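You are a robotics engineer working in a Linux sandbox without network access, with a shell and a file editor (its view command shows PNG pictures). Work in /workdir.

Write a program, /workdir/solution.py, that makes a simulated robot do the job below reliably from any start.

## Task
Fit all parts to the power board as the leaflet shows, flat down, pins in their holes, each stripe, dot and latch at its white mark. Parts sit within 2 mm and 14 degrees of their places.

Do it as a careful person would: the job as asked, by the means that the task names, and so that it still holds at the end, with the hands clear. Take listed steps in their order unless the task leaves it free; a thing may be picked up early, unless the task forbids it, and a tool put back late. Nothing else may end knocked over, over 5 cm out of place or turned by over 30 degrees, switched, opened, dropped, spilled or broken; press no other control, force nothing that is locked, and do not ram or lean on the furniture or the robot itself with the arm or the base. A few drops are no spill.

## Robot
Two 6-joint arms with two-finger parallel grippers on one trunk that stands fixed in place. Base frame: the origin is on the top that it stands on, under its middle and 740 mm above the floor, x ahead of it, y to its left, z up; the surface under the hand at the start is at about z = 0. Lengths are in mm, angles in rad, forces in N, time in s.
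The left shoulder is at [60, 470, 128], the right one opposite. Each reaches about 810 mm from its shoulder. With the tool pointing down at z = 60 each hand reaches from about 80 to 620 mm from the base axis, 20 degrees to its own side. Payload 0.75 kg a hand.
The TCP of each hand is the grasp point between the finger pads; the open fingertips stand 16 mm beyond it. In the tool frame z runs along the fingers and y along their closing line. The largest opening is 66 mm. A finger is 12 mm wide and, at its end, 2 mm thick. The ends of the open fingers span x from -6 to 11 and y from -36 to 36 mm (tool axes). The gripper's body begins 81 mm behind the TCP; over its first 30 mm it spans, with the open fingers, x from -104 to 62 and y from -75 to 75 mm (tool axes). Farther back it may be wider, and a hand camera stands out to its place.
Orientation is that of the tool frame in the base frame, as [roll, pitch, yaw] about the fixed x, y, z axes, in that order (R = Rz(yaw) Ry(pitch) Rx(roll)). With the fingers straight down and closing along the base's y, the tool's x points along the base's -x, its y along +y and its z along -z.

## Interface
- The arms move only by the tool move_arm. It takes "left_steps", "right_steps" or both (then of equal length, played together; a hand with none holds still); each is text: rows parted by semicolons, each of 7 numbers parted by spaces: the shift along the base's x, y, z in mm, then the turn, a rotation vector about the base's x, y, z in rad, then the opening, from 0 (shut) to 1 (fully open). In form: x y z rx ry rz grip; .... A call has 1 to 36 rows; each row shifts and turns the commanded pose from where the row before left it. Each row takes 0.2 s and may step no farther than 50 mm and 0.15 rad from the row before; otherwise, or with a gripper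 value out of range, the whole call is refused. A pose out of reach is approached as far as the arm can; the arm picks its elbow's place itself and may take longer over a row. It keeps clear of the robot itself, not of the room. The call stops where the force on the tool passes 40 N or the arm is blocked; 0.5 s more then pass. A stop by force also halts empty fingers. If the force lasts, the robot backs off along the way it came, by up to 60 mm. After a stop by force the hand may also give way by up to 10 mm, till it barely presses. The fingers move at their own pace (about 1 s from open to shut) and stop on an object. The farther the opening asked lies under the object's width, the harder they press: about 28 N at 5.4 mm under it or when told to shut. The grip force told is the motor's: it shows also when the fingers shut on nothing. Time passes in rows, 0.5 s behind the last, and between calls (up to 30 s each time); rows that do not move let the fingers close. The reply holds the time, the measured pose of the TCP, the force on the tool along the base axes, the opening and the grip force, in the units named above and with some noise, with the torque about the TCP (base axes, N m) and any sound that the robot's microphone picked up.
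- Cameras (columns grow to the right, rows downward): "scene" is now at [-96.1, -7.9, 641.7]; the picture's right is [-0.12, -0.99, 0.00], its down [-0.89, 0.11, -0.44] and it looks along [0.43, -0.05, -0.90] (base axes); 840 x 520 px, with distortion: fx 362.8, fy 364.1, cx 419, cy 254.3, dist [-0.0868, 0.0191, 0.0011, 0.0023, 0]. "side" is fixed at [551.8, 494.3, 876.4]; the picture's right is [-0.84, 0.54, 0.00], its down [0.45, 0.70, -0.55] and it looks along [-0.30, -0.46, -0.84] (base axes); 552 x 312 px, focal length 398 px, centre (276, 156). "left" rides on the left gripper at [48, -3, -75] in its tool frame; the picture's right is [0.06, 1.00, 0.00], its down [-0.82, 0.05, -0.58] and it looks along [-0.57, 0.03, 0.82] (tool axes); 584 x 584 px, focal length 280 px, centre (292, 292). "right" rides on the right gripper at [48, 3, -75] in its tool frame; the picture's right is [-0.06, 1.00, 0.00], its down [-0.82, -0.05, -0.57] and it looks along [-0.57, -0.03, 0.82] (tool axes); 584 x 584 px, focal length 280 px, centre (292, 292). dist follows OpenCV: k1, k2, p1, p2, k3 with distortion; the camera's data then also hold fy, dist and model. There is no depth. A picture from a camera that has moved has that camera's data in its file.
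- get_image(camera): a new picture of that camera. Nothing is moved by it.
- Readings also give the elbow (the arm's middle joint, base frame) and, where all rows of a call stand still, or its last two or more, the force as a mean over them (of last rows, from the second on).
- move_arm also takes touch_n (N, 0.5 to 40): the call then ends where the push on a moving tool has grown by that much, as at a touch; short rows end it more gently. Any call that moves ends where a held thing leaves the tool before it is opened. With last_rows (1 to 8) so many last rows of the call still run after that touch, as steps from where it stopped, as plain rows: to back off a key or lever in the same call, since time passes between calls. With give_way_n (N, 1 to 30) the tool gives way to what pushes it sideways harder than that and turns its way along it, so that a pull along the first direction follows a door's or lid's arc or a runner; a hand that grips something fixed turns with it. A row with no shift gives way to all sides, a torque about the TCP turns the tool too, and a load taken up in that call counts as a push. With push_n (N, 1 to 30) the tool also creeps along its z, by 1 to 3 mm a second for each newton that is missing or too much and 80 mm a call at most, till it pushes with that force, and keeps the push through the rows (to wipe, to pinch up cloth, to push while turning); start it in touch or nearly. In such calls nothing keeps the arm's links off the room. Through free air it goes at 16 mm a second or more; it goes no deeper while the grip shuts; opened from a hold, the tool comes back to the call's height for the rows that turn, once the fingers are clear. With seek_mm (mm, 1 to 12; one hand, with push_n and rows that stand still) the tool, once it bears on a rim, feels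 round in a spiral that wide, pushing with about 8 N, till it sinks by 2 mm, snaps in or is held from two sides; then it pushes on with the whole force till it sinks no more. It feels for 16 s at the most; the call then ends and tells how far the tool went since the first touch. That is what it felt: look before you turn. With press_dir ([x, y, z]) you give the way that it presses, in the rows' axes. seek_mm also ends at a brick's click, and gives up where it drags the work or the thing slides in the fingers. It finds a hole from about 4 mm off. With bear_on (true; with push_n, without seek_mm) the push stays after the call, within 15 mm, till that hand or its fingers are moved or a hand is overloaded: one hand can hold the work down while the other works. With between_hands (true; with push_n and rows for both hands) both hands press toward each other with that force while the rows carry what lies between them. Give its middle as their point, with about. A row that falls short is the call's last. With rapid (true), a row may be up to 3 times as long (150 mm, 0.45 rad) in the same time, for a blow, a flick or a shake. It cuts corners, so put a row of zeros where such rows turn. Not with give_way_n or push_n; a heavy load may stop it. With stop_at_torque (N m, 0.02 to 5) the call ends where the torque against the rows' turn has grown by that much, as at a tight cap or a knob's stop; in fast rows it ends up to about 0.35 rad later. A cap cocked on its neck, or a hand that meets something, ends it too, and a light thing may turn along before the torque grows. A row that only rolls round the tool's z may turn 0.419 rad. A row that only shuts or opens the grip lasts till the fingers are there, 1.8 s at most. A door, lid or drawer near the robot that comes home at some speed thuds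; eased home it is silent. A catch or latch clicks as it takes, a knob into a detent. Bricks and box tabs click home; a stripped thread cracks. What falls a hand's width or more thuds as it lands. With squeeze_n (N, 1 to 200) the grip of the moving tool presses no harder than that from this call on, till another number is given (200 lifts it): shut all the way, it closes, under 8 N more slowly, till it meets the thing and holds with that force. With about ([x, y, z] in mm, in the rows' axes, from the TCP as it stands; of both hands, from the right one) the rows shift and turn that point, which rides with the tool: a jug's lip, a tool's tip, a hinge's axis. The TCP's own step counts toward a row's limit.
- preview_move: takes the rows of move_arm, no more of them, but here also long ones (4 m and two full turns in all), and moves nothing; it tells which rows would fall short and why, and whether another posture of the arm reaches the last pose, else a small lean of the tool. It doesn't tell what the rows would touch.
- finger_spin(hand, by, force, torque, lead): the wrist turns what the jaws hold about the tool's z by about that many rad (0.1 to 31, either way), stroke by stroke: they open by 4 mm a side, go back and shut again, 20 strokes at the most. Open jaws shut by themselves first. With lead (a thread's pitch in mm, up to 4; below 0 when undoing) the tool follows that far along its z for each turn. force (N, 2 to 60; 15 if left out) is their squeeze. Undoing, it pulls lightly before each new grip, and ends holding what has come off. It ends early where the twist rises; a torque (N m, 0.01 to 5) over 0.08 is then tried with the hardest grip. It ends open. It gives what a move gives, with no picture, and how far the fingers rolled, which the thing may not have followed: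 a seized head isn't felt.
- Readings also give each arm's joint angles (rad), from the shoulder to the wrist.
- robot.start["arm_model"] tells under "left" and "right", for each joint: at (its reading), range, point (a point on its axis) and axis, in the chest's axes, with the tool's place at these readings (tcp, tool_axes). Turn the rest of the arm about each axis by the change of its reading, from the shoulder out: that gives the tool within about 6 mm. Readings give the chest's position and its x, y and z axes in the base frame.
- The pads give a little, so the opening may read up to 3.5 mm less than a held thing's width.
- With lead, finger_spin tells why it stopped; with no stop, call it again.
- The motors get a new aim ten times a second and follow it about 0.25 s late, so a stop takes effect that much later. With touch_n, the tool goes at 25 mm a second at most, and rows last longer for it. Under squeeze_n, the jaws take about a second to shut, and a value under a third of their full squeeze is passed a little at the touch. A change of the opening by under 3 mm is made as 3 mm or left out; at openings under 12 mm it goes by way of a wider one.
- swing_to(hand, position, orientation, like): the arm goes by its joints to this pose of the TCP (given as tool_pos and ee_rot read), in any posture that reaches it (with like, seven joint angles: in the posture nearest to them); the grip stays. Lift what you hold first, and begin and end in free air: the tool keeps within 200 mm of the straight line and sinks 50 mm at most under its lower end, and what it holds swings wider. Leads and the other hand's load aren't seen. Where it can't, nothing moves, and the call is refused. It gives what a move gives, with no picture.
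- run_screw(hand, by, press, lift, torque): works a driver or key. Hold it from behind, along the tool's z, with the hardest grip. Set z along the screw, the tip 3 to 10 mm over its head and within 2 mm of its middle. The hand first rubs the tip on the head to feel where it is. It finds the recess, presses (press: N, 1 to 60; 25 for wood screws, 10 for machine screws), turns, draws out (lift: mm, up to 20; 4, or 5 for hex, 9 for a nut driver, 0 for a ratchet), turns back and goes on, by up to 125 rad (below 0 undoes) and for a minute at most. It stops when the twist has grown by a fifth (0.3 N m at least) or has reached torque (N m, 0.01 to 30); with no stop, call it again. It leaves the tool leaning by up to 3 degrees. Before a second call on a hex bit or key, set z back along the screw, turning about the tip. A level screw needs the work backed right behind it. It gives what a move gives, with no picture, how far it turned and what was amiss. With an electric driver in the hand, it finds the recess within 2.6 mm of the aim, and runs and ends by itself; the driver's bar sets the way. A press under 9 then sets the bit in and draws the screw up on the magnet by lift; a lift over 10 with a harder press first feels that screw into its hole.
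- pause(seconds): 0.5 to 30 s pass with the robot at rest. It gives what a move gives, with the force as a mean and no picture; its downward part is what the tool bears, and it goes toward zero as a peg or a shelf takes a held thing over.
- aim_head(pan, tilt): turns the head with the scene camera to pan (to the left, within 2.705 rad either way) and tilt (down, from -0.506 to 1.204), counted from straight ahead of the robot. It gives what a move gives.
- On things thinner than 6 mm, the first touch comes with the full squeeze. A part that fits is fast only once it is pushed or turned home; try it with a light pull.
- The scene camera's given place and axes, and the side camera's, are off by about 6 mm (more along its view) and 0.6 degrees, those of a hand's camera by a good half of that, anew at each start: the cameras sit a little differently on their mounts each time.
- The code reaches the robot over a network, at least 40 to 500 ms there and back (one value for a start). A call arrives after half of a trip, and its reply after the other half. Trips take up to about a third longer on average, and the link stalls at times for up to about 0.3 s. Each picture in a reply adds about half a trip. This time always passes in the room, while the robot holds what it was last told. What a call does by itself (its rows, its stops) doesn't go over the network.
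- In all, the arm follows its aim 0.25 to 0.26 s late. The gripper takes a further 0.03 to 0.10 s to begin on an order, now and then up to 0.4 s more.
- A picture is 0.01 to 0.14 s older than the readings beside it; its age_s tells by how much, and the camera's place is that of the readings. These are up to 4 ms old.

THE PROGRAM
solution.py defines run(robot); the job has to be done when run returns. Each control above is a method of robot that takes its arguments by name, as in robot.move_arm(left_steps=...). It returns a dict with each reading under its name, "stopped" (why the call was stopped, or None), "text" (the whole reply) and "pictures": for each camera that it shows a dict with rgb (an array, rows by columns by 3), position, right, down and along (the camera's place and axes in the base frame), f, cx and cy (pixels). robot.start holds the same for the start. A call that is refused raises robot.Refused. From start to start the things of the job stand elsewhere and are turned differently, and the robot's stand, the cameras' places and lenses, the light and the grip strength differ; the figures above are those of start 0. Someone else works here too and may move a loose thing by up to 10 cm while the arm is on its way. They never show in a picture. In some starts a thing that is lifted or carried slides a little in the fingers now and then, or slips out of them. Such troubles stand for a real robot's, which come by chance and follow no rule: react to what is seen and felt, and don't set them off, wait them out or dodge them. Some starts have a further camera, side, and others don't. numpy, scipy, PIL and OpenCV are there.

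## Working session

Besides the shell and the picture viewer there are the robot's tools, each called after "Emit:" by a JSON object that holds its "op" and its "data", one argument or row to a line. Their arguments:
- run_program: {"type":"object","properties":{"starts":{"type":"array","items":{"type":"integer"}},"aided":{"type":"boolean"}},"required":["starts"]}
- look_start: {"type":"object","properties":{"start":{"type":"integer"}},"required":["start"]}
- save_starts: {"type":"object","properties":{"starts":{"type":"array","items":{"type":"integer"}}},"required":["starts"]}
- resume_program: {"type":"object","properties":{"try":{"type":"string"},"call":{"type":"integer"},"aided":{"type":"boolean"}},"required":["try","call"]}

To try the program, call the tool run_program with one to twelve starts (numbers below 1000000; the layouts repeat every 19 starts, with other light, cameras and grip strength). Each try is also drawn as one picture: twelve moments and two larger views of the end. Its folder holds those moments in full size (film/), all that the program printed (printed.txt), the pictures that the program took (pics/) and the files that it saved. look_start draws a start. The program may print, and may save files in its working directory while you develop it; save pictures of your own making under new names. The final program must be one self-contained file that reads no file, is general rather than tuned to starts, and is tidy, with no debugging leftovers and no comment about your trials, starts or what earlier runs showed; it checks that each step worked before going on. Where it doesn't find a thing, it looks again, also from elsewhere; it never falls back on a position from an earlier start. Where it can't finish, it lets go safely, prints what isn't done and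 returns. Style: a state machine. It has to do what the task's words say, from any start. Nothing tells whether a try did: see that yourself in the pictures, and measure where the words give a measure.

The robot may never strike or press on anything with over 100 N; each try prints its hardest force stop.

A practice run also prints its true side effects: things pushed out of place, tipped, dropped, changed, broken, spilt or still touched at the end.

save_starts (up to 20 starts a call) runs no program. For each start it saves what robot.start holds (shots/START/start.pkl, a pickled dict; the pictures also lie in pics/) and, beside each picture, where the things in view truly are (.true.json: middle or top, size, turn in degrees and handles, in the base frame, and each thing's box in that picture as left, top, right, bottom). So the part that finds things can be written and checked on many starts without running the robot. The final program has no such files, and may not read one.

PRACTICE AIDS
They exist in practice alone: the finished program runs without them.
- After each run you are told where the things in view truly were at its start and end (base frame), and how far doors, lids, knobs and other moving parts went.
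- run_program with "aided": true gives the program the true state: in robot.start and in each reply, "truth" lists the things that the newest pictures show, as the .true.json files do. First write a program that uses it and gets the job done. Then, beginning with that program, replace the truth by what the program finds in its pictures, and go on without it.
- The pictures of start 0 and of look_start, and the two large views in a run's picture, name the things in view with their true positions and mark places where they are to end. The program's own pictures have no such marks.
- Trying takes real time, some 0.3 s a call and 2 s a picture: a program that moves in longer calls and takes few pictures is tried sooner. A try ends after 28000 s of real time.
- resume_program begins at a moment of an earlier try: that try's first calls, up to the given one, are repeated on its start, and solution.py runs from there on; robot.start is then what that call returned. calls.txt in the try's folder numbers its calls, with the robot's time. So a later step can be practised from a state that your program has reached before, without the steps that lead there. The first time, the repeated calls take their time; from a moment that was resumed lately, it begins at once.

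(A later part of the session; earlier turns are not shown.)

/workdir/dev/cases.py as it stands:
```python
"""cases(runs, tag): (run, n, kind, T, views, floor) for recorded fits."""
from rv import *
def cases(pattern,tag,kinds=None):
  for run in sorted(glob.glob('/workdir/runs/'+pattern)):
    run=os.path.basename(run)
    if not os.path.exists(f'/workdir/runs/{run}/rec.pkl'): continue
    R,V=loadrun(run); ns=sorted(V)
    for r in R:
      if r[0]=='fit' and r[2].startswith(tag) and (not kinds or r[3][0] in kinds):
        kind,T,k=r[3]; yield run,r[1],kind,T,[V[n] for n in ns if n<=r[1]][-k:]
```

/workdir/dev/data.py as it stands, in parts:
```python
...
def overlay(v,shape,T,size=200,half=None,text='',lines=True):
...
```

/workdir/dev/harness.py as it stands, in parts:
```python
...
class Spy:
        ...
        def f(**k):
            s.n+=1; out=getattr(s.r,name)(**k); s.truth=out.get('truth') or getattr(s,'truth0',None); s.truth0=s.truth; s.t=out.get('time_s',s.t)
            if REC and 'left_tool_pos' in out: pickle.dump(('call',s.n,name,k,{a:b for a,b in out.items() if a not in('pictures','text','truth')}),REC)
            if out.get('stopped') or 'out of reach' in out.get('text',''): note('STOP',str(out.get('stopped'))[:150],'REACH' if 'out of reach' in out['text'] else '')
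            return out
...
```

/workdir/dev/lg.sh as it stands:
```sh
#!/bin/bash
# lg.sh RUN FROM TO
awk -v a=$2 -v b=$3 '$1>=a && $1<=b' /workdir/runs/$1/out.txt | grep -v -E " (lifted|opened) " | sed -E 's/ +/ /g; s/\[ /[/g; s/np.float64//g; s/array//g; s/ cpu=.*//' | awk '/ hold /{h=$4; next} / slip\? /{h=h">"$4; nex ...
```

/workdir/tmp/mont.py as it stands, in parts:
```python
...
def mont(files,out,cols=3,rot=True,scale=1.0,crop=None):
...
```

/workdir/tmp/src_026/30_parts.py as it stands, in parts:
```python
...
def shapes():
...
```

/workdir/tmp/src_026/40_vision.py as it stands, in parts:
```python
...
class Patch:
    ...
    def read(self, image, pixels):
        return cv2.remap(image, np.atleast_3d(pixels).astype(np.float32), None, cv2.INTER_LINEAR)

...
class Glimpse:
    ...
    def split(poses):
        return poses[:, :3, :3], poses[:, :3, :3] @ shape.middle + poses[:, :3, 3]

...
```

```bash
cd /workdir/dev; bash lg.sh 026_start58 396 490 | cut -c1-130; echo ....; bash lg.sh 026_start58 586 660 | grep -v miss | cut -c1-150;  echo ....; bash lg.sh 026_start58 768 822 | cut -c1-130
```

```text
396 sight q 3.3 [0.1 -0.1 -0. -0.3 0. 0. ]
399 arrived [-2. -0.9 3.6] [-0.5 0.4 -0.3] dz -4.0 [-8.9 -10.2 1.3]
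400 sight q 3.5 [-0.1 0. -0. -0. -0. -0.3]
401 shut 11.6 of 12.2 30.0
draw_out 402 draw 8.1 [-0.8 -0.8 -4.9] 11.6
lift carry 404 carry cost 10.8 rest 1 [445.1 -220.1 14. ]
stand 406 miss [1.4 -0.1 40.6 0.7 0.2 0.3] [-4.6 -5.8 0.9] q 1.4 
408 miss [-1.4 -0.6 16.4 -0.2 0. -0.1] [0.6 1.5 3. ] q 0.6 
410 miss [-0.2 0.5 4.9 -1.1 0.3 -0. ] [-5.7 -6.4 2.2] q -0.0 
413 miss [2.7 2.4 4.4 -0.3 -0.8 -0.2] [0. 0.4 7.4] q -0.2 
415 miss [1.5 0.3 2.5 -0.2 -0.8 -0.6] [9.3 3.9 3.9] q -0.7 
415 trial failed
417 miss [-3.7 0.2 30.4 -0.3 -0.3 -0.7] [-0.4 -2. -4.6] q 0.8 
419 miss [-1.7 0.8 14.7 -0.3 0.6 0.3] [-0.1 0.7 3.2] q 0.1 
421 miss [0.5 -0.3 8.5 -0.3 0.6 -0.1] [-0.6 2.1 3. ] q -0.2 
424 miss [1.7 0.9 0.1 -0.1 -0.1 0.2] [-0.7 0. 7.6] q -0.9 
424 in after 0 0 [0. 0. 0.]
choose examine L2 435 examined drum choke q 3.1 tilt 1 [445.2 -218.8 21.8] moved [-1.2 0.6 0.2] 69
grasp 435 plan right cost 0.0 final open 23.2 closing [1. -0.3 0. ] tilt 1
437 sight q 3.7 [0.3 -0.4 0. 0. 0. -0.2]
439 sight q 3.4 [-0.2 0.2 0. 0. 0. -0.4]
441 arrived [0.5 0.7 0.5] [-0.1 -0.1 -0.2] dz -0.5 [1.6 1. 3.7]
442 sight q 3.3 [-0.2 0.1 0. -0. 0. 0.3]
443 shut 11.6 of 12.2 29.8
draw_out 444 draw 5.9 [-1.3 -0.1 -5.7] 11.6
lift carry 446 carry cost 0.0 final [311.3 -65.3 24. ]
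insert 448 miss [-3. 1.5 39.9 -0. -0.9 -0.1] [-5.5 -9.9 -0.3] q 1.3 63
450 miss [1.2 -0.3 17.9 0.1 -0.2 0.2] [1.3 0.6 3.1] q 0.9 52
452 miss [-0.4 0.7 8. 0.1 -0.4 0.3] [1.3 2.8 3.1] q 0.9 41
455 miss [-0.5 0.8 3.8 0.2 -0.1 0.2] [-1.3 -2.2 1.9] q 1.0 31
457 miss [-0.5 0.5 3.8 0.4 0.1 0.1] [1.9 7.1 5.1] q 1.0 33
457 trial failed
459 miss [2.9 -0.5 38.2 0.4 -0.1 0.3] [-0.6 -1.1 -4.9] q 1.2 65
461 miss [2.3 -1.7 17.8 0.3 -0.1 -0.6] [1.5 2.7 3.5] q 0.9 49
463 miss [-0.9 0.4 7.3 0.3 -0.2 -0.3] [2.8 2. 2.9] q 0.8 35
466 miss [-0.6 0.7 3.8 0.4 0.1 -0.4] [-2. -0.8 4.2] q 1.0 34
468 miss [-0.6 0.6 3.5 0.4 0.2 -0.3] [-0.5 2.6 4. ] q 0.9 36
468 trial failed
470 miss [2.6 -0.6 37.2 0.5 -0.3 -0.3] [-1.3 0. -6.2] q 1.2 62
472 miss [1.8 -0.1 15.5 -0.1 -0.3 -0.4] [0.9 0.2 2.6] q 0.9 50
474 miss [-1.1 1. 9. 0. -0.1 -0.5] [2.3 2.8 3.5] q 0.9 41
477 miss [-1.9 -0.1 3.7 -0.1 0. -0.3] [-0.2 0.1 3.8] q 1.0 33
479 miss [-0.4 0.3 3.7 -0. 0.2 -0.6] [-8.5 -9.3 4.7] q 1.0 34
479 trial failed
481 miss [2.7 0.6 29.9 -0.3 -0.3 -0.2] [-1.3 -0.6 -6. ] q 1.1 58
483 miss [1.9 -1.1 18.1 0.1 -0.1 0.2] [2.5 1.8 4.3] q 0.9 48
485 miss [1.9 -0.8 6.5 0. -0.2 0.2] [1.5 2.4 3.5] q 0.9 34
488 miss [1.1 -0.3 3.6 0.1 0.1 0.2] [0.1 -0.8 2.5] q 1.0 30
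490 miss [-0.6 0.5 3.8 -0. 0. 0. ] [3.6 3.3 4.9] q 1.0 33
490 trial failed
....
586 SETBACK insert the pins did not drop in
recover carry 588 carry cost 15.0 rest 1 [445.1 -220.1 14. ]
599 trial failed
610 in after 0 0 [2.2 2.4 0.5]
choose examine L2 621 examined drum choke q 3.1 tilt 1 [445.2 -220.8 21.9] moved [0.3 -0.6 0.2] 2
grasp 621 plan right cost 0.0 final open 23.2 closing [0.2 -1. 0. ] tilt 1
623 sight q 3.8 [0.3 0.1 0. 0. -0. -0.1]
625 sight q 3.5 [-0.1 0.1 0. -0. 0. 0.3]
627 arrived [-0.8 -1.1 0.5] [0.1 0.1 -0.3] dz -0.5 [2.4 1.5 3.1]
628 sight q 3.2 [0.1 -0.2 0. -0. -0. 0.1]
629 shut 11.5 of 12.2 30.2
draw_out 630 draw 6.9 [0.5 -0.9 -4.9] 11.5
lift carry 632 carry cost 0.0 final [311.5 -65. 24. ]
643 trial failed
654 trial failed
....
768 SETBACK insert the pins did not drop in
recover carry 770 carry cost 15.0 rest 1 [442.7 -328.1 14. ]
stand 772 miss [1. 1.1 40. -0.3 -0.7 -0.1] [9.3 4.7 -0.5] q 1.6 
774 miss [-0.5 -0. 17.9 -0. 0.2 -0.2] [1.8 1.2 4.1] q 1.2 
776 miss [-0.1 -0.9 7.8 -0.1 0.1 -0.2] [1.4 0.7 3.4] q 1.4 
779 miss [-0.2 -0.8 -1. -0. 0. -0. ] [2.5 0.6 6.7] q 1.4 
779 in after 0 0 [0. 0. 0.]
choose examine L2 790 examined drum choke q 3.2 tilt 1 [442.9 -329.2 21.8] moved [0.2 -0.1 0.6] 84
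grasp 790 plan right cost 0.0 final open 23.2 closing [0.7 0.7 0. ] tilt 1
792 sight q 3.5 [-0.1 0. -0. 0. -0. 0.2]
794 sight q 3.3 [-0. 0. -0. 0. -0. -0.]
796 arrived [0.2 0.4 0.9] [-0.1 0.1 0.1] dz -0.9 [1.4 -0.1 3.2]
797 sight q 3.2 [-0.1 -0.1 -0. 0. -0. 0.4]
798 shut 11.8 of 12.2 29.8
draw_out 799 draw 7.4 [-0.4 -0.2 -5.9] 11.8
lift carry 801 carry cost 0.0 final [311.7 -65.3 24. ]
insert 803 miss [-0.1 1.7 37.2 0.4 0.1 0.2] [-5.9 -10.8 -2.2] q -0.3>-0.0 47
805 miss [1.1 0.3 17.8 -0. -0.3 0.4] [1.6 2.3 3.5] q -0.5 42
807 miss [-1.1 -0.4 8. -0.4 -0.1 0.3] [2.4 3. 3. ] q -0.7 38
810 miss [-0.7 -0.8 1. -0.2 -0.3 0.2] [-0.2 1.6 4.5] q -0.6 35
810 in after 0 0 [0. 0. 0.]
check 818 CHECK L2 q 2.1 tight 2.2 [0.1 -0.1 -0. -0. -0. 0.1] [0. -0.1 -0.1 -0.1 1.1 173. ]
choose examine K1 
```

```bash
cd /workdir/dev; for x in "54 1341 1394" "57 1422 1498"; do set -- $x; echo "--- $1"; bash lg.sh 026_start$1 $2 $3 | grep -v -E "miss|sight|draw|arrived" | awk '/CHECK/{ if ($0 ~ /q (-|0\.|1\.[0-4])/ || /CN1|C1/) print; next} {print}' | cut -c1-170; done; echo "--- 55";  bash lg.sh 026_start55 1356 1582 | grep -v -E "miss|sight|draw|arrived" | awk '/CHECK/{ if ($0 ~ /q (-|0\.|1\.[0-4])/ || /C3|L2/) print; next} {print}' | cut -c1-170;  echo "--- 65";  bash lg.sh 026_start65 1480 1790 | grep -v -E "miss|sight|draw|arrived" | awk '/CHECK/{ if ($0 ~ /q (-|0\.|1\.[0-4])/ || /Q1|L2/) print; next} {print}' | cut -c1-170
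```

```text
--- 54
1341 CHECK Q1 q 1.2 tight 1.1 [0.5 -0.9 0. -0. -0. 0.3] [1.4 -1. 0.1 -0.5 -3.4 0. ]
1349 CHECK D1 q 0.8 tight 0.8 [0.2 -0.1 0. -0. -0.1 -0.2] [0.3 -0. 0.1 -0. -0.6 -0.2]
1351 CHECK Q1 q 0.3 tight 0.5 [0.7 -1. -0. 0.1 -0. 0.2] [0.7 -1. -0.3 0.1 -1. 0.3]
1351 CHECK C1 q 2.2 tight 2.1 [-0.6 -0.5 0.2 -1.1 -0.1 167.4] [-0.6 -0.5 0.2 -1.1 -0.1 167.4]
1359 CHECK CN1 q 1.9 tight 1.7 [-0.2 -0.5 -0. 0. -0. -0.1] [-0.2 -0.7 -2.1 91.7 -41.1 129.5]
choose examine CN1 1365 CHECK CN1 q 3.0 tight 3.1 [-0. -0.7 0. -0. -0. 0.2] [0.2 -0.8 0.1 -0.5 -2.5 0.1]
choose examine C1 1372 CHECK C1 q 2.0 tight 2.1 [-0.6 -0.5 0. 0.1 -0.1 -1.3] [-0.6 -0.5 0.1 0.2 -0.5 -1.5]
1380 CHECK D1 q 0.7 tight 0.8 [0.6 -0.2 -0.1 -0. -0.1 -0.3] [0.6 -0.2 -0.2 0.1 -0.5 -0.3]
1382 CHECK L2 q 1.4 tight 1.3 [-0.1 -0.4 -0. -0. 0. -0.1] [-0.1 -0.5 -0.2 -1.4 -1.4 -128.5]
1386 CHECK C1 q 2.6 tight 2.6 [-0.5 -0.3 0.1 -0.1 -0.1 0.2] [-0.5 -0.3 0.4 -0.1 -0.2 -0. ]
1394 CHECK CN1 q 3.7 tight 3.6 [-0.2 -1. 0. 0. -0. 0.1] [-0.4 -0.9 0.3 0.3 1.3 0.2]
finish 
--- 57
1422 CHECK Q1 q 1.4 tight 1.5 [-0.1 0.3 0. 0. -0.1 0.6] [-0.1 0.3 0.1 0.3 -0.6 0.7]
1430 CHECK D1 q 0.6 tight 0.6 [0.4 -0.2 -0. 0. -0. -0. ] [0.4 -0.1 -0.4 0.1 -0.4 -0.1]
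1436 CHECK C1 q 2.0 tight 2.0 [0. 0.1 -0. 0. -0. -1.8] [0. 0.1 -0. 0.2 -0. -1.9]
1436 CHECK Q1 q 0.4 tight 0.5 [-0.2 0.3 0. 0.1 -0. -0.4] [-0.1 0.3 -0. 0.2 -0.4 -0.5]
1442 CHECK CN1 q 2.1 tight 1.7 [-1.6 0.4 8.3 52.7 -8.5 17.2] [-1.6 0.4 8.3 52.7 -8.5 17.2]
choose examine CN1 1448 examined mains connector q 2.5 tilt 3 [254.8 108.5 31.1] moved [2. -0.8 -7.9] 56
grasp 1448 plan left cost 0.1 final open 26.9 closing [-1. 0. 0.] tilt 3
1456 shut 14.8 of 15.9 32.9
lift carry 1459 carry cost 0.4 final [254.3 108.9 24. ]
1472 in after 0 0 [0.3 -1.5 -0.5]
check 1480 CHECK CN1 q 2.6 tight 2.7 [0.5 -0.5 0. -0. -0. -0.1] [0.7 -0.6 0.2 -0.4 -2.1 0. ]
1490 CHECK D1 q 1.1 tight 1.1 [0.1 -0.4 -0. -0. -0. -0.7] [0.1 -0.4 -0.2 0. -0.3 -0.8]
1492 CHECK C1 q 1.5 tight 1.5 [-0.2 -0.1 0. 0. 0. -6.5] [-0.2 -0.1 0.1 0.1 0.2 -6.7]
1492 CHECK Q1 q 0.4 tight 0.7 [0. 0.1 0.1 0. -0. 0.4] [0. 0. 0.2 -0.1 -0.3 0.4]
1498 CHECK CN1 q 2.6 tight 2.5 [0.3 -0.3 0. 0. -0. -0.1] [0.5 -0.3 0.7 0.1 -1.1 0.2]
finish 
--- 55
1356 CHECK Q1 q 0.7 tight 0.7 [-0.3 0.3 0. 0. 0. 0.4] [-0.3 0.4 -0.1 1.3 -0.5 0.5]
1360 CHECK L2 q 2.2 tight 1.1 [-0.6 3.4 5.3 -43.3 -73.4 -65.5] [-0.6 3.4 5.3 -43.3 -73.4 -65.5]
1366 CHECK C3 q 2.5 tight 2.4 [0.1 0.6 0.2 -0.6 -1.5 35.9] [0.1 0.6 0.2 -0.6 -1.5 35.9]
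1370 CHECK Q1 q 0.9 tight 1.1 [-0.5 0.3 0. 0.1 0. 0.4] [-0.3 0.6 -0.1 2. -0.9 0.3]
choose examine L2 1381 examined drum choke q 1.3 tilt 0 [276.1 -38.9 31.8] moved [0.9 -2.5 -5.5] 85
grasp 1381 plan right cost 20.0 rest 0 open 23.2 closing [-0.1 -1. 0. ] tilt 38
1389 shut 11.4 of 12.2 33.0
lift carry 1392 carry cost inf final [275.8 -39.7 24. ]
1398 down [0.3 1.4 4. 0.4 -0.4 -0.2] [0. -3.7 9.9]
choose examine L2 1408 CHECK L2 q 2.6 tight -1.2 [-4.2 -9.4 -1.8 82.2 -30.3 -3.5] [-4.2 -9.4 -1.8 82.2 -30.3 -3.5]
1408 examined drum choke q 2.6 tilt 88 [271.7 -49.1 30.2] moved [-0. -0. -0.] 0
grasp 1409 plan left cost 17.9 rest -0 open 30.2 closing [-0.1 -0. 1. ] tilt 9
1417 shut 19.6 of 19.8 32.7
lift carry 1420 carry cost 15.7 rest 0 [292.3 224. 20.1]
1426 down [0.3 1.7 -0.5 -0.3 -0.3 0.4] [0.3 0.2 6.8]
choose examine L2 1436 examined drum choke q 3.3 tilt 90 [299.6 227.7 19.6] moved [-0.8 0.1 -0.1] 7
grasp 1436 plan left cost 13.4 rest 1 open 23.3 closing [-1. -0.1 0. ] tilt 46
1444 shut 11.4 of 12.3 33.0
lift carry 1447 carry cost 10.4 rest 1 [310.4 300.2 14. ]
1456 in after 0 0 [0. 0. 0.]
choose examine L2 1467 examined drum choke q 3.0 tilt 33 [308.8 293.1 23.6] moved [-0.9 -8.5 0.5] 48
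grasp 1467 plan left cost 18.2 rest 0 open 23.3 closing [0.9 -0.4 0. ] tilt 27
1475 shut 11.6 of 12.2 33.0
lift carry 1478 carry cost 17.5 rest -0 [292.2 224.1 20.1]
1484 down [0.6 -0.1 -1.3 0.8 0.5 -0.6] [2.4 0.5 6. ]
choose examine L2 1494 examined drum choke q 3.4 tilt 93 [300.1 226. 19.8] moved [-0.4 0.6 1. ] 8
grasp 1494 plan left cost 13.3 rest 1 open 23.3 closing [-1. 0.2 0. ] tilt 49
1502 shut 11.6 of 12.3 33.3
lift carry 1505 carry cost 9.5 rest 1 [310.4 300.2 14. ]
1516 in after 0 0 [1.4 -2. 0.4]
choose examine L2 1527 examined drum choke q 2.8 tilt 0 [309.8 299. 21.6] moved [-0.2 -1.1 -0.4] 22
grasp 1527 plan left cost 0.0 final open 23.2 closing [-0.7 0.7 0. ] tilt 0
1535 shut 11.6 of 12.2 32.7
lift carry 1538 carry cost 0.0 final [275.8 -39.7 24. ]
1547 in after 0 0 [0. 0. 0.]
check 1555 CHECK L2 q 1.9 tight 2.0 [0.4 -0.1 -0. 0. -0. 0.1] [0.5 -0.1 -0.4 -0.5 0.3 10.1]
choose examine C3 1562 CHECK C3 q 2.6 tight 2.7 [1.3 0.7 -0. -0. 0. -1.1] [1.4 0.8 -0.3 0.2 -0.9 -1.2]
1568 CHECK L2 q 1.4 tight 1.5 [0.8 -0.2 0. -0. 0. -0.3] [0.9 -0.1 0.2 -1.3 -1.2 -161. ]
1572 CHECK C3 q 2.6 tight 2.6 [1.1 0.4 0. 0. 0. -2. ] [1.1 0.5 0.1 0.5 -0.4 -2.2]
1578 CHECK D1 q 0.5 tight 0.6 [0.2 0.2 -0.1 0.1 -0.1 -0.8] [0.2 0.3 -0.3 0.3 -0.2 -0.8]
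finish 
--- 65
1483 shut 16.3 of 18.2 32.8
lift carry 1486 carry cost 0.0 final [261.6 -26.8 24. ]
1495 in after 0 0 [0. 0. 0.]
check 1503 CHECK Q1 q 1.6 tight 1.6 [-0.3 0.2 -0.1 0. 0.1 0.6] [-0.4 0.1 -0.4 -0.6 0.3 1. ]
1509 CHECK D1 q 1.2 tight 1.2 [-0.3 0.1 0. -0. 0.1 0.4] [-0.5 0.2 0.1 0.1 0.7 0.3]
1517 CHECK Q1 q 1.2 tight 0.7 [-4.9 -4.8 6.6 60.5 -77.5 -12.4] [-4.9 -4.8 6.6 60.5 -77.5 -12.4]
1521 CHECK L2 q 1.9 tight 1.9 [0. -0.4 -0. 0. -0. 0. ] [0.4 -0.3 0.4 -0.3 1.8 -66.2]
choose examine Q1 1528 examined heat sink q 0.2 tilt 1 [262.1 -29.2 40.3] moved [4.4 5.2 -6.4] 100
shun search 1534 found heat sink [('heat si', (2.6), ([341., -100., 28.]))]
choose examine Q1 1540 examined heat sink q -0.2 tilt 83 [344.7 -99.1 30.4] moved [3.9 1.3 1.9] 168
shun search 1546 found heat sink [('heat si', (1.4), ([294., -120., 28.]))]
choose examine Q1 1552 examined heat sink q 0.0 tilt 91 [284.4 -123.9 12.5] moved [-9.3 -4.1 -15.5] 168
shun search 1558 found heat sink [('heat si', (2.0), ([220., 19., 38.]))]
choose examine Q1 1565 examined heat sink q -0.2 tilt 77 [223. 22.3 27.9] moved [3.3 2.8 -9.6] 172
shun search 1571 found heat sink [('heat si', (2.8), ([-33., -49., 7.]))]
choose examine Q1 1578 examined heat sink q -1.1 tilt 68 [-23.9 -36.8 6.2] moved [9.6 12. -1.2] 65
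shun search 1584 found heat sink [('heat si', (1.4), ([131., -72., 7.]))]
choose examine Q1 1590 examined heat sink q -0.9 tilt 81 [129.6 -83.7 21.4] moved [-1.2 -11.5 14.8] 179
shun search 1596 found heat sink [('heat si', (2.1), ([-24., 53., 12.]))]
choose examine Q1 1603 examined heat sink q 1.0 tilt 36 [-17.9 33.7 29.6] moved [6.5 -19.5 17.2] 149
shun search 1609 found heat sink [('heat si', (3.1), ([131., 5., 36.]))]
choose examine Q1 1615 examined heat sink q 0.2 tilt 118 [119.6 -10.9 20.9] moved [-11.9 -16.4 -14.9] 142
shun search 1621 found heat sink [('heat si', (2.4), ([269., -32., 41.]))]
choose examine Q1 1627 examined heat sink q 0.9 tilt 0 [261.9 -29.4 40. ] moved [-7.5 2.6 -1.1] 92
shun search 1633 found heat sink []
resurvey 1662 station moved [0. 0. 0.]
survey 1664 slits [-0.4 1.5] 0.33 0.56
1664 slits [0.4 0.4] 0.05 0.44
1664 found heat sink []
1670 CHECK D1 q -0.9 tight -0.3 [0.3 0.4 -0.1 -0.1 -0. 0.2] [12.1 2.5 7.6 -57.7 71.1 -29.6]
1682 CHECK L2 q 1.9 tight 1.8 [0.9 -0.2 -0. -0. 0. 0.5] [1.1 -0.3 -0.4 -1. -1.7 5.1]
choose examine D1 1694 CHECK D1 q 0.6 tight 0.5 [-0.1 0.5 0. 0. 0. 0.1] [-0.1 0.5 0. 0.3 0.1 0.1]
choose search resurvey 1723 station moved [0. 0. 0.]
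survey 1725 slits [-0.1 1. ] 0.40 0.54
1725 slits [0.3 0.1] -0.02 0.48
1725 found heat sink [('heat si', (1.5), ([262., -30., 43.]))]
choose examine Q1 1732 examined heat sink q 1.2 tilt 5 [262.8 -30.5 39.9] moved [0.6 -0.8 -2.8] 117
grasp 1733 plan left cost 0.0 final open 29.2 closing [-0. -1. 0.] tilt 5
1742 shut 16.8 of 18.2 33.2
lift carry 1745 carry cost 0.0 final [261.9 -26.9 24. ]
1756 in after 0 0 [0.9 0.8 0.5]
check 1764 CHECK Q1 q 1.6 tight 1.6 [0.4 -0.3 0. -0.1 -0. -0.1] [0.4 -0.5 0.2 -1.1 0.4 -0.2]
1778 CHECK Q1 q 1.2 tight 1.3 [0.9 -0.5 0.2 -0. 0. 0.3] [1. -0.4 0.4 0.8 0.2 0.2]
1778 CHECK L2 q 2.6 tight 1.8 [-3. -0.1 1.1 -0.3 36.7 -11.6] [-3. -0.1 1.1 -0.3 36.7 -11.6]
choose examine L2 1788 CHECK L2 q 1.9 tight 1.9 [0.3 -0.8 0. 0. -0. -0.1] [0.3 -0.6 0.6 0.1 -0.6 -65. ]
choose review finish 
```

```bash
cd /workdir/dev; for x in "52 1260" "53 971" "55 1257" "56 1130" "56 1308" "60 1406" "65 1402"; do set -- $x; echo "--- $1"; bash lg.sh 026_start$1 $(($2-9)) $(($2+45)) | grep -E "CHECK|examined|in after|plan" | head -5| cut -c1-150; done; export PYTHONPATH=.:$PYTHONPATH; cat > ../tmp/h3.py <<'E'
from cases import *
ims=[]
for s,n0 in ((52,1260),(53,971),(55,1257),(56,1130),(56,1308),(60,1406),(65,1402)):
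  for run,n,kind,T,vs in cases(f'026_start{s}','CHECK'):
    if n==n0:
      for v in vs[1:]: ims+=[overlay(v,shapes()[kind],T,185,shapes()[kind].radius+9,text=f'{run[-2:]} {v.n}',lines=l) for l in (0,1)]
mont(ims,'/workdir/tmp/a.png',8,False)
E
python3 ../tmp/h3.py
```

```text
--- 52
1252 in after 0 1 [0.8 -1.8 -1.7]
check 1260 CHECK C3 q 2.9 tight -1.7 [-16.2 -9.1 -6.2 35.6 -96.3 -23.6] [-16.2 -9.1 -6.2 35.6 -96.3 -23.6]
choose examine C3 1299 examined small capacitor q 4.0 tilt 91 [357.7 -117.2 30.6] moved [-2.2 2. 2.3] 12
grasp 1299 plan right cost 10.8 rest -0 open 23.7 closing [-0.8 -0.6 0. ] tilt 1
--- 53
963 in after 0 -1 [-3.3 0.9 -1.8]
check 971 CHECK C2 q 3.4 tight -1.0 [-12.6 1.3 -4.2 -5.2 -89.7 -16.4] [-12.6 1.3 -4.2 -5.2 -89.7 -16.4]
recover choose examine C2 978 CHECK C2 q 3.5 tight -1.2 [-12.8 1.3 -4.4 -4.1 -91. -16.3] [-12.8 1.3 -4.4 -4.1 -91. -16.3]
978 examined small capacitor q 3.3 tilt 91 [342.6 -56.7 30.1] moved [-0. -0. -0.] 0
grasp 978 plan right cost 11.1 rest -0 open 23.7 closing [1. 0.1 0. ] tilt 14
--- 55
1249 in after 0 0 [0. 0. 0.]
check 1257 CHECK D1 q 1.7 tight 1.2 [-0.3 -1.7 -1.6 -13.8 -17.4 -0.5] [-0.3 -1.7 -1.6 -13.8 -17.4 -0.5]
recover choose examine D1 1264 CHECK D1 q 1.2 tight 1.3 [-0.5 0.2 0. -0. 0. -0.5] [-0.5 0.2 -0. -0.2 0.2 -0.7]
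choose examine Q1 1270 examined heat sink q 2.9 tilt 89 [464. 306.7 14.2] moved [1.1 -0.6 -0.4] 1
grasp 1270 plan left cost 8.9 rest 0 open 45.0 closing [-1. 0. 0.] tilt 16
--- 56
1122 in after 0 0 [1.7 1.6 -1.6]
check 1130 CHECK C5 q 2.6 tight 1.9 [-1.5 1.1 1.3 -1.3 1.2 6.9] [-1.5 1.1 1.3 -1.3 1.2 6.9]
recover choose examine C5 1137 CHECK C5 q 2.7 tight 2.3 [-1.4 1.2 1.2 -0.6 1.3 4.1] [-1.4 1.2 1.2 -0.6 1.3 4.1]
1137 examined small capacitor q 2.1 tilt 1 [264.2 -57.1 35.7] moved [0. -0. 0.] 0
grasp 1137 plan right cost 0.0 final open 23.7 closing [0.9 -0.4 0. ] tilt 1
--- 56
1300 in after 0 0 [0. 0. 0.]
check 1308 CHECK C1 q 2.0 tight 0.4 [2.1 -4.5 3.1 19.7 -0.3 3.5] [2.1 -4.5 3.1 19.7 -0.3 3.5]
recover choose examine C1 1316 CHECK C1 q 2.4 tight 0.6 [1.9 -4.4 2.9 20.2 -0.8 5.9] [1.9 -4.4 2.9 20.2 -0.8 5.9]
1316 examined bulk capacitor q 2.4 tilt 20 [359.8 23.9 44.9] moved [0. -0. 0.] 0
grasp 1316 plan right cost 0.1 final open 35.7 closing [-0.1 -1. 0. ] tilt 20
--- 60
1398 in after 0 0 [0. 0. 0.]
check 1406 CHECK C4 q 3.1 tight -1.5 [17. -7.8 -4.2 104.3 -41.8 -105.5] [17. -7.8 -4.2 104.3 -41.8 -105.5]
recover choose examine C4 1413 examined small capacitor q 3.1 tilt 89 [304.2 -66.8 30.4] moved [0. -0.1 0. ] 179
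grasp 1413 plan right cost 11.1 rest -0 open 23.7 closing [-0.1 -1. 0. ] tilt 16
choose examine C4 1441 examined small capacitor q 3.6 tilt 91 [279. -164. 20.1] moved [0. 0.2 0.4] 3
--- 65
1394 in after 0 0 [0. 0. 0.]
check 1402 CHECK D1 q 1.6 tight 0.8 [1.4 -0.6 5. 3.2 -21.1 -0.5] [1.4 -0.6 5. 3.2 -21.1 -0.5]
recover choose examine D1 1410 CHECK D1 q 0.6 tight 0.6 [-0.5 -0.1 -0. -0.1 -0. -0.7] [-0.4 -0.2 0. -0.8 -0.4 -0.7]
choose examine Q1 1417 examined heat sink q 3.7 tilt 87 [357.5 302.3 6.5] moved [0.3 -0.2 -0.8] 4
grasp 1417 plan left cost 8.8 rest 0 open 45.0 closing [1. -0. 0.] tilt 3
```

View /workdir/tmp/a.png

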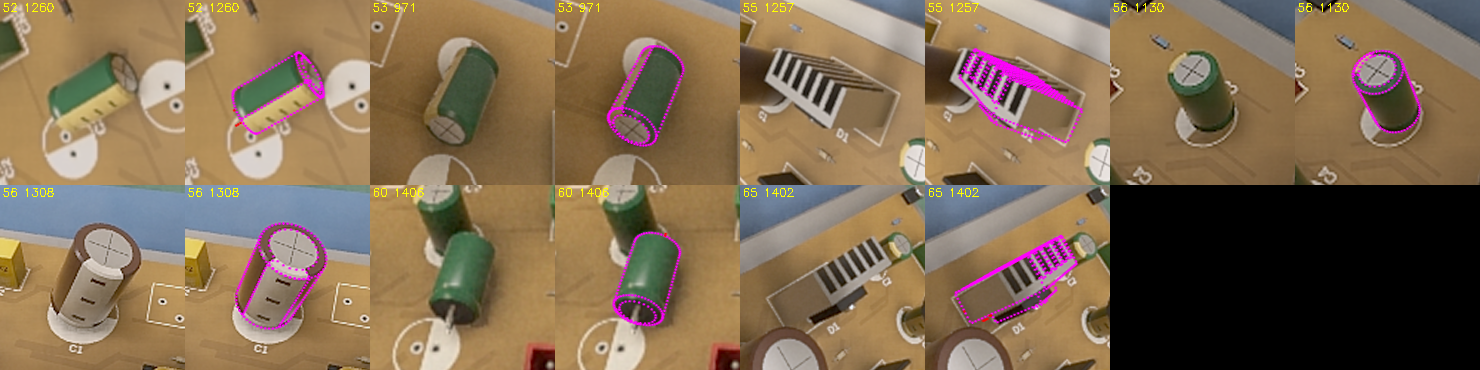

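```bash
cd /workdir/dev; for x in "52 1243 1254" "53 954 965" "60 1386 1400" "56 1290 1302" "52 1299 1316" "58 1256 1272"; do set -- $x; echo "--- $1"; bash lg.sh 026_start$1 $2 $3 | cut -c1-140; done; sed -n '/def press/,/^    def [a-z]/p;/def nudge/,/^    def [a-z]/p;/def lower/,/^    def [a-z]/p;/def play/,/^    def [a-z]/p;/def set_grip/,/^    def [a-z]/p' ../src/50_arm.py
```

```text
--- 52
1243 miss [-0.4 0.5 35.9 -0.3 -0.1 -12.9] [-0.8 -1. -5.5] q 2.5 21
1245 miss [-0.4 0.3 18.7 0.1 0.1 0.3] [7.2 10.3 -0.6] q 2.6 19
1247 miss [-0.8 -0.7 12. 0.5 -0.2 0.4] [5.4 8.8 -0.2] q 2.8 17
1250 miss [0.1 0.5 4.3 1.4 -0.9 0.6] [3.3 3.7 1.8] q 2.6 16
1252 miss [-0.5 -0.4 1.7 1.5 -0.9 0.4] [5.2 9. 4.1] q 2.7 17
1252 in after 0 1 [0.8 -1.8 -1.7]
--- 53
954 miss [3.1 3.3 31.9 1.6 -1.8 27.6] [-1.4 -1.7 -5.5] q 2.6 12
956 miss [0.3 0.7 17.1 -0.3 0. 0.2] [-7.5 -11.6 -1. ] q 2.7 29
958 miss [1.6 0.7 12.1 0.1 -0.2 0.9] [1.7 2.9 3.2] q 2.7 30
961 miss [1.6 -0.3 1.9 0.2 -0.2 -0.1] [-1.3 -0.9 4.7] q 2.6 28
963 miss [1.4 -0.4 1.8 0.1 -0.4 -0.5] [5.5 5.1 5.1] q 2.4 28
963 in after 0 -1 [-3.3 0.9 -1.8]
--- 60
1386 shut 11.3 of 12.7 32.8
draw_out 1387 draw 6.9 [-0.9 -0.7 -6. ] 11.3
lift carry 1389 carry cost 0.1 final [287. -58.8 24. ]
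insert 1391 miss [-1.2 0.5 38. 1.2 0.1 -0.4] [-4.7 -8.3 -2.3] q 2.5 32
1393 miss [0.3 -1.8 16.5 -0.2 -0.4 0.1] [-0.7 -1.3 1.9] q 2.4 26
1395 miss [1. -0.8 9. -0.4 -0.3 0.6] [-0.1 -1.6 2.1] q 2.5 24
1398 miss [0.9 0.8 1.4 -0. -0.4 0.7] [1.9 2.1 10.4] q 2.7 23
1398 in after 0 0 [0. 0. 0.]
--- 56
carry 1291 carry cost 0.1 final [357.5 28.4 24. ]
insert 1293 miss [-0.3 1.1 39.6 0.2 -0.4 -0.3] [-8.4 12. -3. ] q 2.6 10
1295 miss [-0.6 2.1 15.3 0.3 0.4 0.4] [0.4 -1.1 2.8] q 2.2 6
1297 miss [1.3 -1.3 4.8 0.5 0.5 0.4] [-6.8 11.8 -1.4] q 2.0 7
1300 miss [0.6 -1.3 0.6 0.5 0.7 -0.1] [2.1 -1.3 3.3] q 1.8 6
1300 in after 0 0 [0. 0. 0.]
--- 52
1299 examined small capacitor q 4.0 tilt 91 [357.7 -117.2 30.6] moved [-2.2 2. 2.3] 12
grasp 1299 plan right cost 10.8 rest -0 open 23.7 closing [-0.8 -0.6 0. ] tilt 1
1301 sight q 4.0 [0.4 -0. -0. 0.1 0. -0.6]
1303 sight q 3.2 [-0.2 0.2 -0. -0.2 -0. -0.1]
1305 arrived [0.6 -0.1 1.4] [-0.1 -0. -0.1] dz -1.4 [1.3 3.2 3. ]
1306 sight q 2.2 [-0.1 -0.4 -0. -0.9 -0. -0.1]
1307 shut 11.7 of 12.7 25.2
draw_out 1308 draw 9.0 [0. 0.4 -4.7] 11.7
lift carry 1310 carry cost inf final [375.6 -108.6 24. ]
set_down 1312 miss [0.5 0.3 39.9 -0.9 0.9 -0.3] [6.9 8.9 0. ] q 2.2 
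1314 miss [-0.4 -0.8 12.5 1.1 0. -0.2] [2. 2.3 4.1] q 2.0 
1316 down [-0.9 -1.7 -0.1 0.9 -0.7 -0. ] [2.5 2.2 6.5]
--- 58
1257 sight q 4.0 [0. 0.2 0. 2.2 0.5 -1.1]
1259 sight q 4.0 [0.2 -0.3 0. 2.2 0.5 0.4]
1261 arrived [3. 1. 3.8] [-0.5 0.4 -0.3] dz -4.4 [-11.2 -9.2 2.4]
1262 sight q 3.9 [-0.3 0.2 0. -0.8 -0.2 -0. ]
1263 shut 11.6 of 12.6 30.5
draw_out 1264 draw 5.8 [-1.1 -0.6 -4.7] 11.6
lift carry 1266 carry cost inf final [411.9 -106.4 24. ]
set_down 1268 miss [0.2 -0.4 39. -0.4 -0.1 0.2] [-13. -11. -1.9] q 2.3 
1270 miss [0.1 -0.7 15.7 -0.7 -0. 0.1] [2.5 3.2 3.9] q 2.6 
1272 down [-0.1 -1.4 0.4 0.3 0.3 0.2] [0.5 2.3 7.2]
    def play(self, steps, **options):
        for first in range(0, len(steps), 36):
            text = '; '.join('%.3f %.3f %.3f %.6f %.6f %.6f %.4f' % (*step, self.grip / FULL_OPENING)
                             for step in steps[first:first + 36])
            self.take(self.robot.move_arm(**{self.name + '_steps': text}, **options))
            if self.reply['stopped'] or 'out of reach' in self.reply['text']:
                self.edge = np.zeros(6)
                raise Setback(self.reply['stopped'] or 'the arm fell short')

    def move(self, path, stride=45.0, rest=2):
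    def nudge(self, shift, stride=4.0, share=0.8, rest=0, **options):
        """Makes a short shift, drawn out sideways by what the joints' play will swallow."""
        sag, play = self.friction(self.q)
        aim, step, height = self.command_for(self.q, self.edge), np.array(shift, float), self.tool[2, 3]

        def end(step):
            return inverse(self.side, moved(forward(self.side, aim), step))

        for _ in range(30):
            change = end(step) - aim
            real = change - change.clip(-share * play * (1 + self.edge), share * play * (1 - self.edge))
            step[:2] += 0.8 * (shift - (self.tool_at(self.q + real) - self.tool)[:3, 3])[:2]
        if not norm(step - shift) < 20:
            raise Setback('no straight way')
        count = max(1, math.ceil(norm(step) / stride))
        self.play([np.r_[step, 0, 0, 0] / count] * count + [np.zeros(6)] * rest, **options)
        if 'push_n' in options:
            step[2] = self.tool[2, 3] - height
        self.edge = ((end(step) - self.q + sag) / play).clip(-1, 1)

    def lower(self, goal):
    def lower(self, goal):
        """Goes down to this pose in short steps, till it is there or bears on something."""
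        self.nudge(gap(moved(goal, 6 * way_out(goal)), self.tool)[:3])
        for _ in range(3):
            self.nudge(gap(goal, self.tool)[:3])
            if self.tool[2, 3] < goal[2, 3] + 1.2 or self.force[2] > 8:
                break

    def press(self, force, shift=(0, 0, 0)):
    def press(self, force, shift=(0, 0, 0)):
        """Presses downward with this force, and meanwhile slides slowly by this much."""
        self.nudge(np.multiply(shift, (1, 1, 0)), stride=0.6, rest=4, push_n=force, press_dir=[0, 0, -1])

    def set_grip(self, width):
    def set_grip(self, width):
        self.grip = float(np.clip(width, 0, FULL_OPENING))
        self.play([np.zeros(6)])

    def rest(self, seconds):
```

```bash
cd /workdir/dev; cat > ../tmp/h4.py <<'E'
import glob,re,numpy as np,collections
def nums(s): return [float(x) for x in re.findall(r'-?\d+\.?\d*(?:e-?\d+)?',s)]
rows=[]; failed=[]
for d in sorted(glob.glob('/workdir/runs/026_*')):
    L=open(d+'/out.txt').read().split('\n'); st=pl=None; miss=[]
    for i,l in enumerate(L):
        w=l.split()
        if len(w)<2: continue
        if w[1]=='==': st,pl=w[2],w[3]; miss=[]
        if w[1]=='miss': miss.append(nums(l.split('miss')[1]))
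        if w[1:3]==['trial','failed'] and st=='insert': failed.append((pl,miss[-1][2])); miss=[]
        if w[1:3]==['in','after'] and st=='insert':
            chk=[x for x in L[i:i+14] if 'CHECK' in x]; bad=any('nosit' in x or 'not sit' in x for x in L[i:i+14])
            op=[x for x in L[i:i+3] if 'opened' in x]
            rows.append((d[-2:],w[0],pl,miss[-1][2],miss[-2][2],np.hypot(*miss[-1][:2]),miss[-1][8],bad,w[3:5],op[0].split('opened')[1][:28] if op else ''))
z=np.array([r[3] for r in rows]); print(len(z),np.histogram(z,[-5,-2,-1.5,-1,-.5,0,.5,1,1.3,1.6,1.9])[0])
for r in rows:
    if r[3]>=0.9 or r[7]: print(*[round(x,1) if isinstance(x,float) else x for x in r])
z=np.array([f[1] for f in failed]); print('failed',len(z),np.histogram(z,[1.7,2,2.3,2.6,3,3.5,4,4.5,5,9])[0])
for k in ('C2','C3','C4','C5','C1','L2','T1','D1','K1'): print(k,np.round(sorted(r[3] for r in rows if r[2]==k),1),np.round(sorted(f[1] for f in failed if f[0]==k),1)[:12])
E
python3 ../tmp/h4.py
```

```text
209 [ 1  7 17 61 76 24 12  2  5  4]
50 151 CN1 1.4 4.7 0.6 3.2 False ['0', '0']  5.0 [ 1.5 -0.3  0.6] [-1.3 
51 647 CX2 1.3 7.7 0.3 5.2 False ['0', '0']  3.5 [ 0.6 -0.1 -2.1] [ 2.2 
52 615 L1 0.9 2.1 0.5 1.7 False ['0', '0']  1.7 [0. 0. 0.] [-0.4  0.  -
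52 1252 C3 1.7 4.3 0.6 4.1 True ['0', '1']  3.8 [0.5 0.1 0.1] [1.9 1.8 
53 963 C2 1.8 1.9 1.5 5.1 True ['0', '-1']  4.1 [-1.5  1.  -0.1] [0.9 0
54 639 CX1 1.6 1.9 0.9 5.2 False ['1', '0']  5.0 [0.1 0.1 0.6] [2.3 2.3 
55 1249 D1 -1.0 7.6 0.4 11.3 True ['0', '0']  2.6 [-0.6  0.9 -2. ] [ 2.8 
56 1122 C5 1.5 3.8 1.8 4.3 True ['0', '0']  4.5 [0.5 0.2 0. ] [-1.5 -1.
56 1300 C1 0.6 4.8 1.4 3.3 True ['0', '0']  4.3 [0. 0. 0.] [ 1.7 -1.5  
58 810 L2 1.0 8.0 1.1 4.5 False ['0', '0']  4.5 [-0.9 -2.2 -1.9] [-1.9 
60 1216 C2 1.7 8.2 0.9 5.7 False ['0', '0']  4.5 [-2.8 -0.4 -1.4] [-4.5 
60 1398 C4 1.4 9.0 1.2 10.4 True ['0', '0']  4.0 [-0.3  0.2  0. ] [-0.5 
60 1775 D1 1.1 7.2 1.0 6.3 False ['0', '0']  2.5 [ 1.4 -0.9 -0. ] [1.6 3
65 513 K1 1.3 7.8 1.1 8.6 False ['0', '0']  2.7 [-0.2  0.4 -0.6] [ 0.4 
65 1394 D1 -0.9 8.0 0.5 11.5 True ['0', '0']  2.1 [-0.6 -1.  -0. ] [-1.7 
failed 85 [ 3  8 12  7 10 38  6  0  1]
C2 [-1.2 -1.2 -1.2 -1.  -0.9 -0.9 -0.7 -0.7 -0.7 -0.5 -0.4  1.7  1.8] [2.  2.  2.  2.1 2.1 2.2 3.6 3.7 3.8 3.9 4.2]
C3 [-1.6 -1.5 -1.  -1.  -0.7 -0.5 -0.4 -0.4 -0.4 -0.3 -0.3  0.   1.7] [2.2 2.3 2.3 2.3 2.3 2.3 2.4 2.4 2.4 2.4 2.8 2.9]
C4 [-1.3 -1.  -0.8 -0.7 -0.7 -0.7 -0.7 -0.6 -0.4 -0.3 -0.2 -0.1  1.4] [2.5 2.8 3.2 3.4]
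C5 [-1.  -0.8 -0.7 -0.7 -0.7 -0.5 -0.5 -0.4 -0.4 -0.2 -0.1  0.4  1.5] [3.3]
C1 [-0.8 -0.4 -0.4 -0.4 -0.3 -0.3 -0.2 -0.1  0.   0.1  0.6  0.8] [3.7 3.8]
L2 [-1.3 -1.3 -1.2 -1.1 -0.9 -0.9 -0.8 -0.6 -0.6 -0.5  0.   0.8  1. ] [3.  3.4 3.4 3.5 3.5 3.5 3.5 3.5 3.6 3.6 3.6 3.7]
T1 [-0.8 -0.6 -0.4 -0.3 -0.3 -0.3 -0.2 -0.   0.3  0.4  0.5  0.5] [3.7 3.8]
D1 [-1.  -0.9 -0.8 -0.5 -0.4 -0.4 -0.3 -0.3 -0.2  0.6  1.1] [2.1 4.2]
K1 [-2.  -1.3 -1.2 -1.  -0.8 -0.7 -0.7 -0.5 -0.5 -0.2  0.7  1.3] [1.9 3.2]
```

```bash
cd /workdir/dev; export PYTHONPATH=.:$PYTHONPATH; bash lg.sh 026_start52 1108 1162 | cut -c1-120; grep -E "^ *11(2[4-9]|3[0-9]) .*(hold|slip)" ../runs/026_start52/out.txt | cut -c1-110;  cat > ../tmp/h5.py <<'E'
from cases import *
ims=[]
for s,ns in ((52,(1125,1128,1132,1135,1137,1148)),(53,(899,906,908,919,961,963)),(55,(758,765,767,778,789,800))):
  for run,n,kind,T,vs in cases(f'026_start{s}',' hold'):
    if n in ns: ims+=[overlay(vs[0],shapes()[kind],T,250,shapes()[kind].radius+5,text=f'{run[-2:]} {n}',lines=1)]
mont(ims,'/workdir/tmp/a.png',6,False)
E
python3 ../tmp/h5.py; sed -n '/def track/,/^    def [a-z]/p' ../src/20_board.py
```

```text
1108 draw 3.9 [-0.9 -0.8 -14.3] 11.7
1110 draw 2.9 [-0.6 0. -14.9] 11.7
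1112 draw 3.1 [0.9 0.5 -10.9] 11.7
1114 draw 3.3 [-0.1 -0.1 -9.2] 11.7
1116 draw 4.2 [-0.7 -0.5 -11.5] 11.7
1118 draw 4.2 [-0.3 -0.8 -10. ] 11.7
1120 draw 4.9 [0.1 0. -11.7] 11.7
1122 draw 8.0 [0.6 0.4 -2.8] 11.7
1124 draw 12.6 [1.8 0.4 -3. ] 11.7
lift carry 1126 carry cost 0.2 final [375.4 -108. 24. ]
insert 1128 miss [-0.9 -1.4 38.7 -0.5 -0.5 0. ] [-6.8 -9.7 -1.8] q 2.5 23
1130 miss [0.2 0.9 17.2 -0.1 -0.1 0.2] [1.2 2.3 3.5] q 2.4 17
1132 miss [0.1 0.7 7.7 -0. -0. 0.5] [0.8 2.7 2.9] q 2.6 17
1135 miss [-0.4 0. 2.4 -0.1 -0. 1.1] [-1.8 0. 4.2] q 2.7 16
1137 miss [0.5 0.6 2.3 -0.3 0.1 0.2] [-8.5 -9.1 4.3] q 2.4 15
1137 trial failed
1139 miss [2.1 1.5 30.8 -0.2 0.1 0. ] [-1.7 -1.4 -5. ] q 2.4 20
1141 miss [0. -0. 15.4 -0. 0.4 0.5] [2.4 3. 4.2] q 2.4 19
1143 miss [0.3 0.3 8.4 0. 0.2 0.4] [1.4 2.6 3.3] q 2.4 18
1146 miss [0.3 -0.7 2.3 0. 0.3 0.7] [-0.5 -0.2 2.9] q 2.3 15
1148 miss [0.5 -0.7 2.3 -0.2 0.3 0.4] [-6.1 -9.6 5.3] q 2.4 16
1148 trial failed
1150 miss [0.5 1.7 30.2 0.4 0.1 -0.3] [-0.6 -0.1 -5.9] q 2.5 20
1152 miss [-0.5 0. 16.2 0. 0.1 0.3] [1.8 1.7 4.1] q 2.5 18
1154 miss [-0.4 0.5 8.8 0. -0. -0. ] [1.4 1.3 3.1] q 2.7 17
1157 miss [-0.6 0.9 2.3 -0.1 0. 0. ] [0. 0. 6.6] q 2.6 17
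1159 miss [-0.6 0.8 2.3 -0.1 0.1 0.5] [-1.7 2.2 3.9] q 2.5 17
1159 trial failed
1161 miss [3.1 0.4 39. 0.3 -0.4 -0. ] [-1.1 -0.9 -5.6] q 2.3 20
1126  hold q 2.3 [ 0.2 -0.   0.1 -0.1 -0.1 -1.3] open 11.7
1126   slip? q 2.7 [-2.  -0.2  2.   0.8 -6.9 -1.3] TAKEN
1128  hold q 2.5 [-0.  -0.1 -0.   0.1  0.6  0.1] open 11.7
1130  hold q 2.4 [-0.  -0.1 -0.   0.1  0.5 -0.1] open 11.7
1132  hold q 2.6 [-0.  -0.1 -0.   0.1  0.5 -0.2] open 11.7
1135  hold q 2.7 [-0.  -0.1 -0.   0.2  0.6 -0.9] open 11.7
1137  hold q 2.4 [-0.  -0.1 -0.   0.1  0.6 -0.1] open 11.7
1139  hold q 2.4 [-0.1 -0.1 -0.   0.1  0.6  0.3] open 11.7
    def track(self, view, board, near, reach):
        """The board's pose, slid so that its print fits the view near this point, and how many marks fit."""
        points, pixels = self.marks(view, board, False, reach)
        if len(points) < 3:
            return board, 0
        points = carry(board, points)
        misses, levers = (view.ground(pixels, BOARD_Z) - points)[:, :2], np.cross(EZ, points - near)[:, :2]
        A = np.concatenate([np.broadcast_to(np.eye(2), (len(points), 2, 2)), levers[..., None]], 2)
        weights, x = 1 / (0.2 ** 2 + (0.004 * lengths(levers)) ** 2), np.r_[np.median(misses, axis=0), 0]
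        for width in (1.5, 0.8, 0.5, 0.4):
            trust = weights / (1 + (lengths(A @ x - misses) / width) ** 2) ** 2
            x = np.linalg.solve(np.einsum('n,nki,nkj->ij', trust, A, A) + np.diag([1, 1, 1e4]),
                                np.einsum('n,nki,nk->i', trust, A, misses))
        slide = pose(rz(x[2]), near + (*x[:2], 0)) @ pose(p=-near)
        return slide @ board, int((lengths(A @ x - misses) < 0.6).sum())
```

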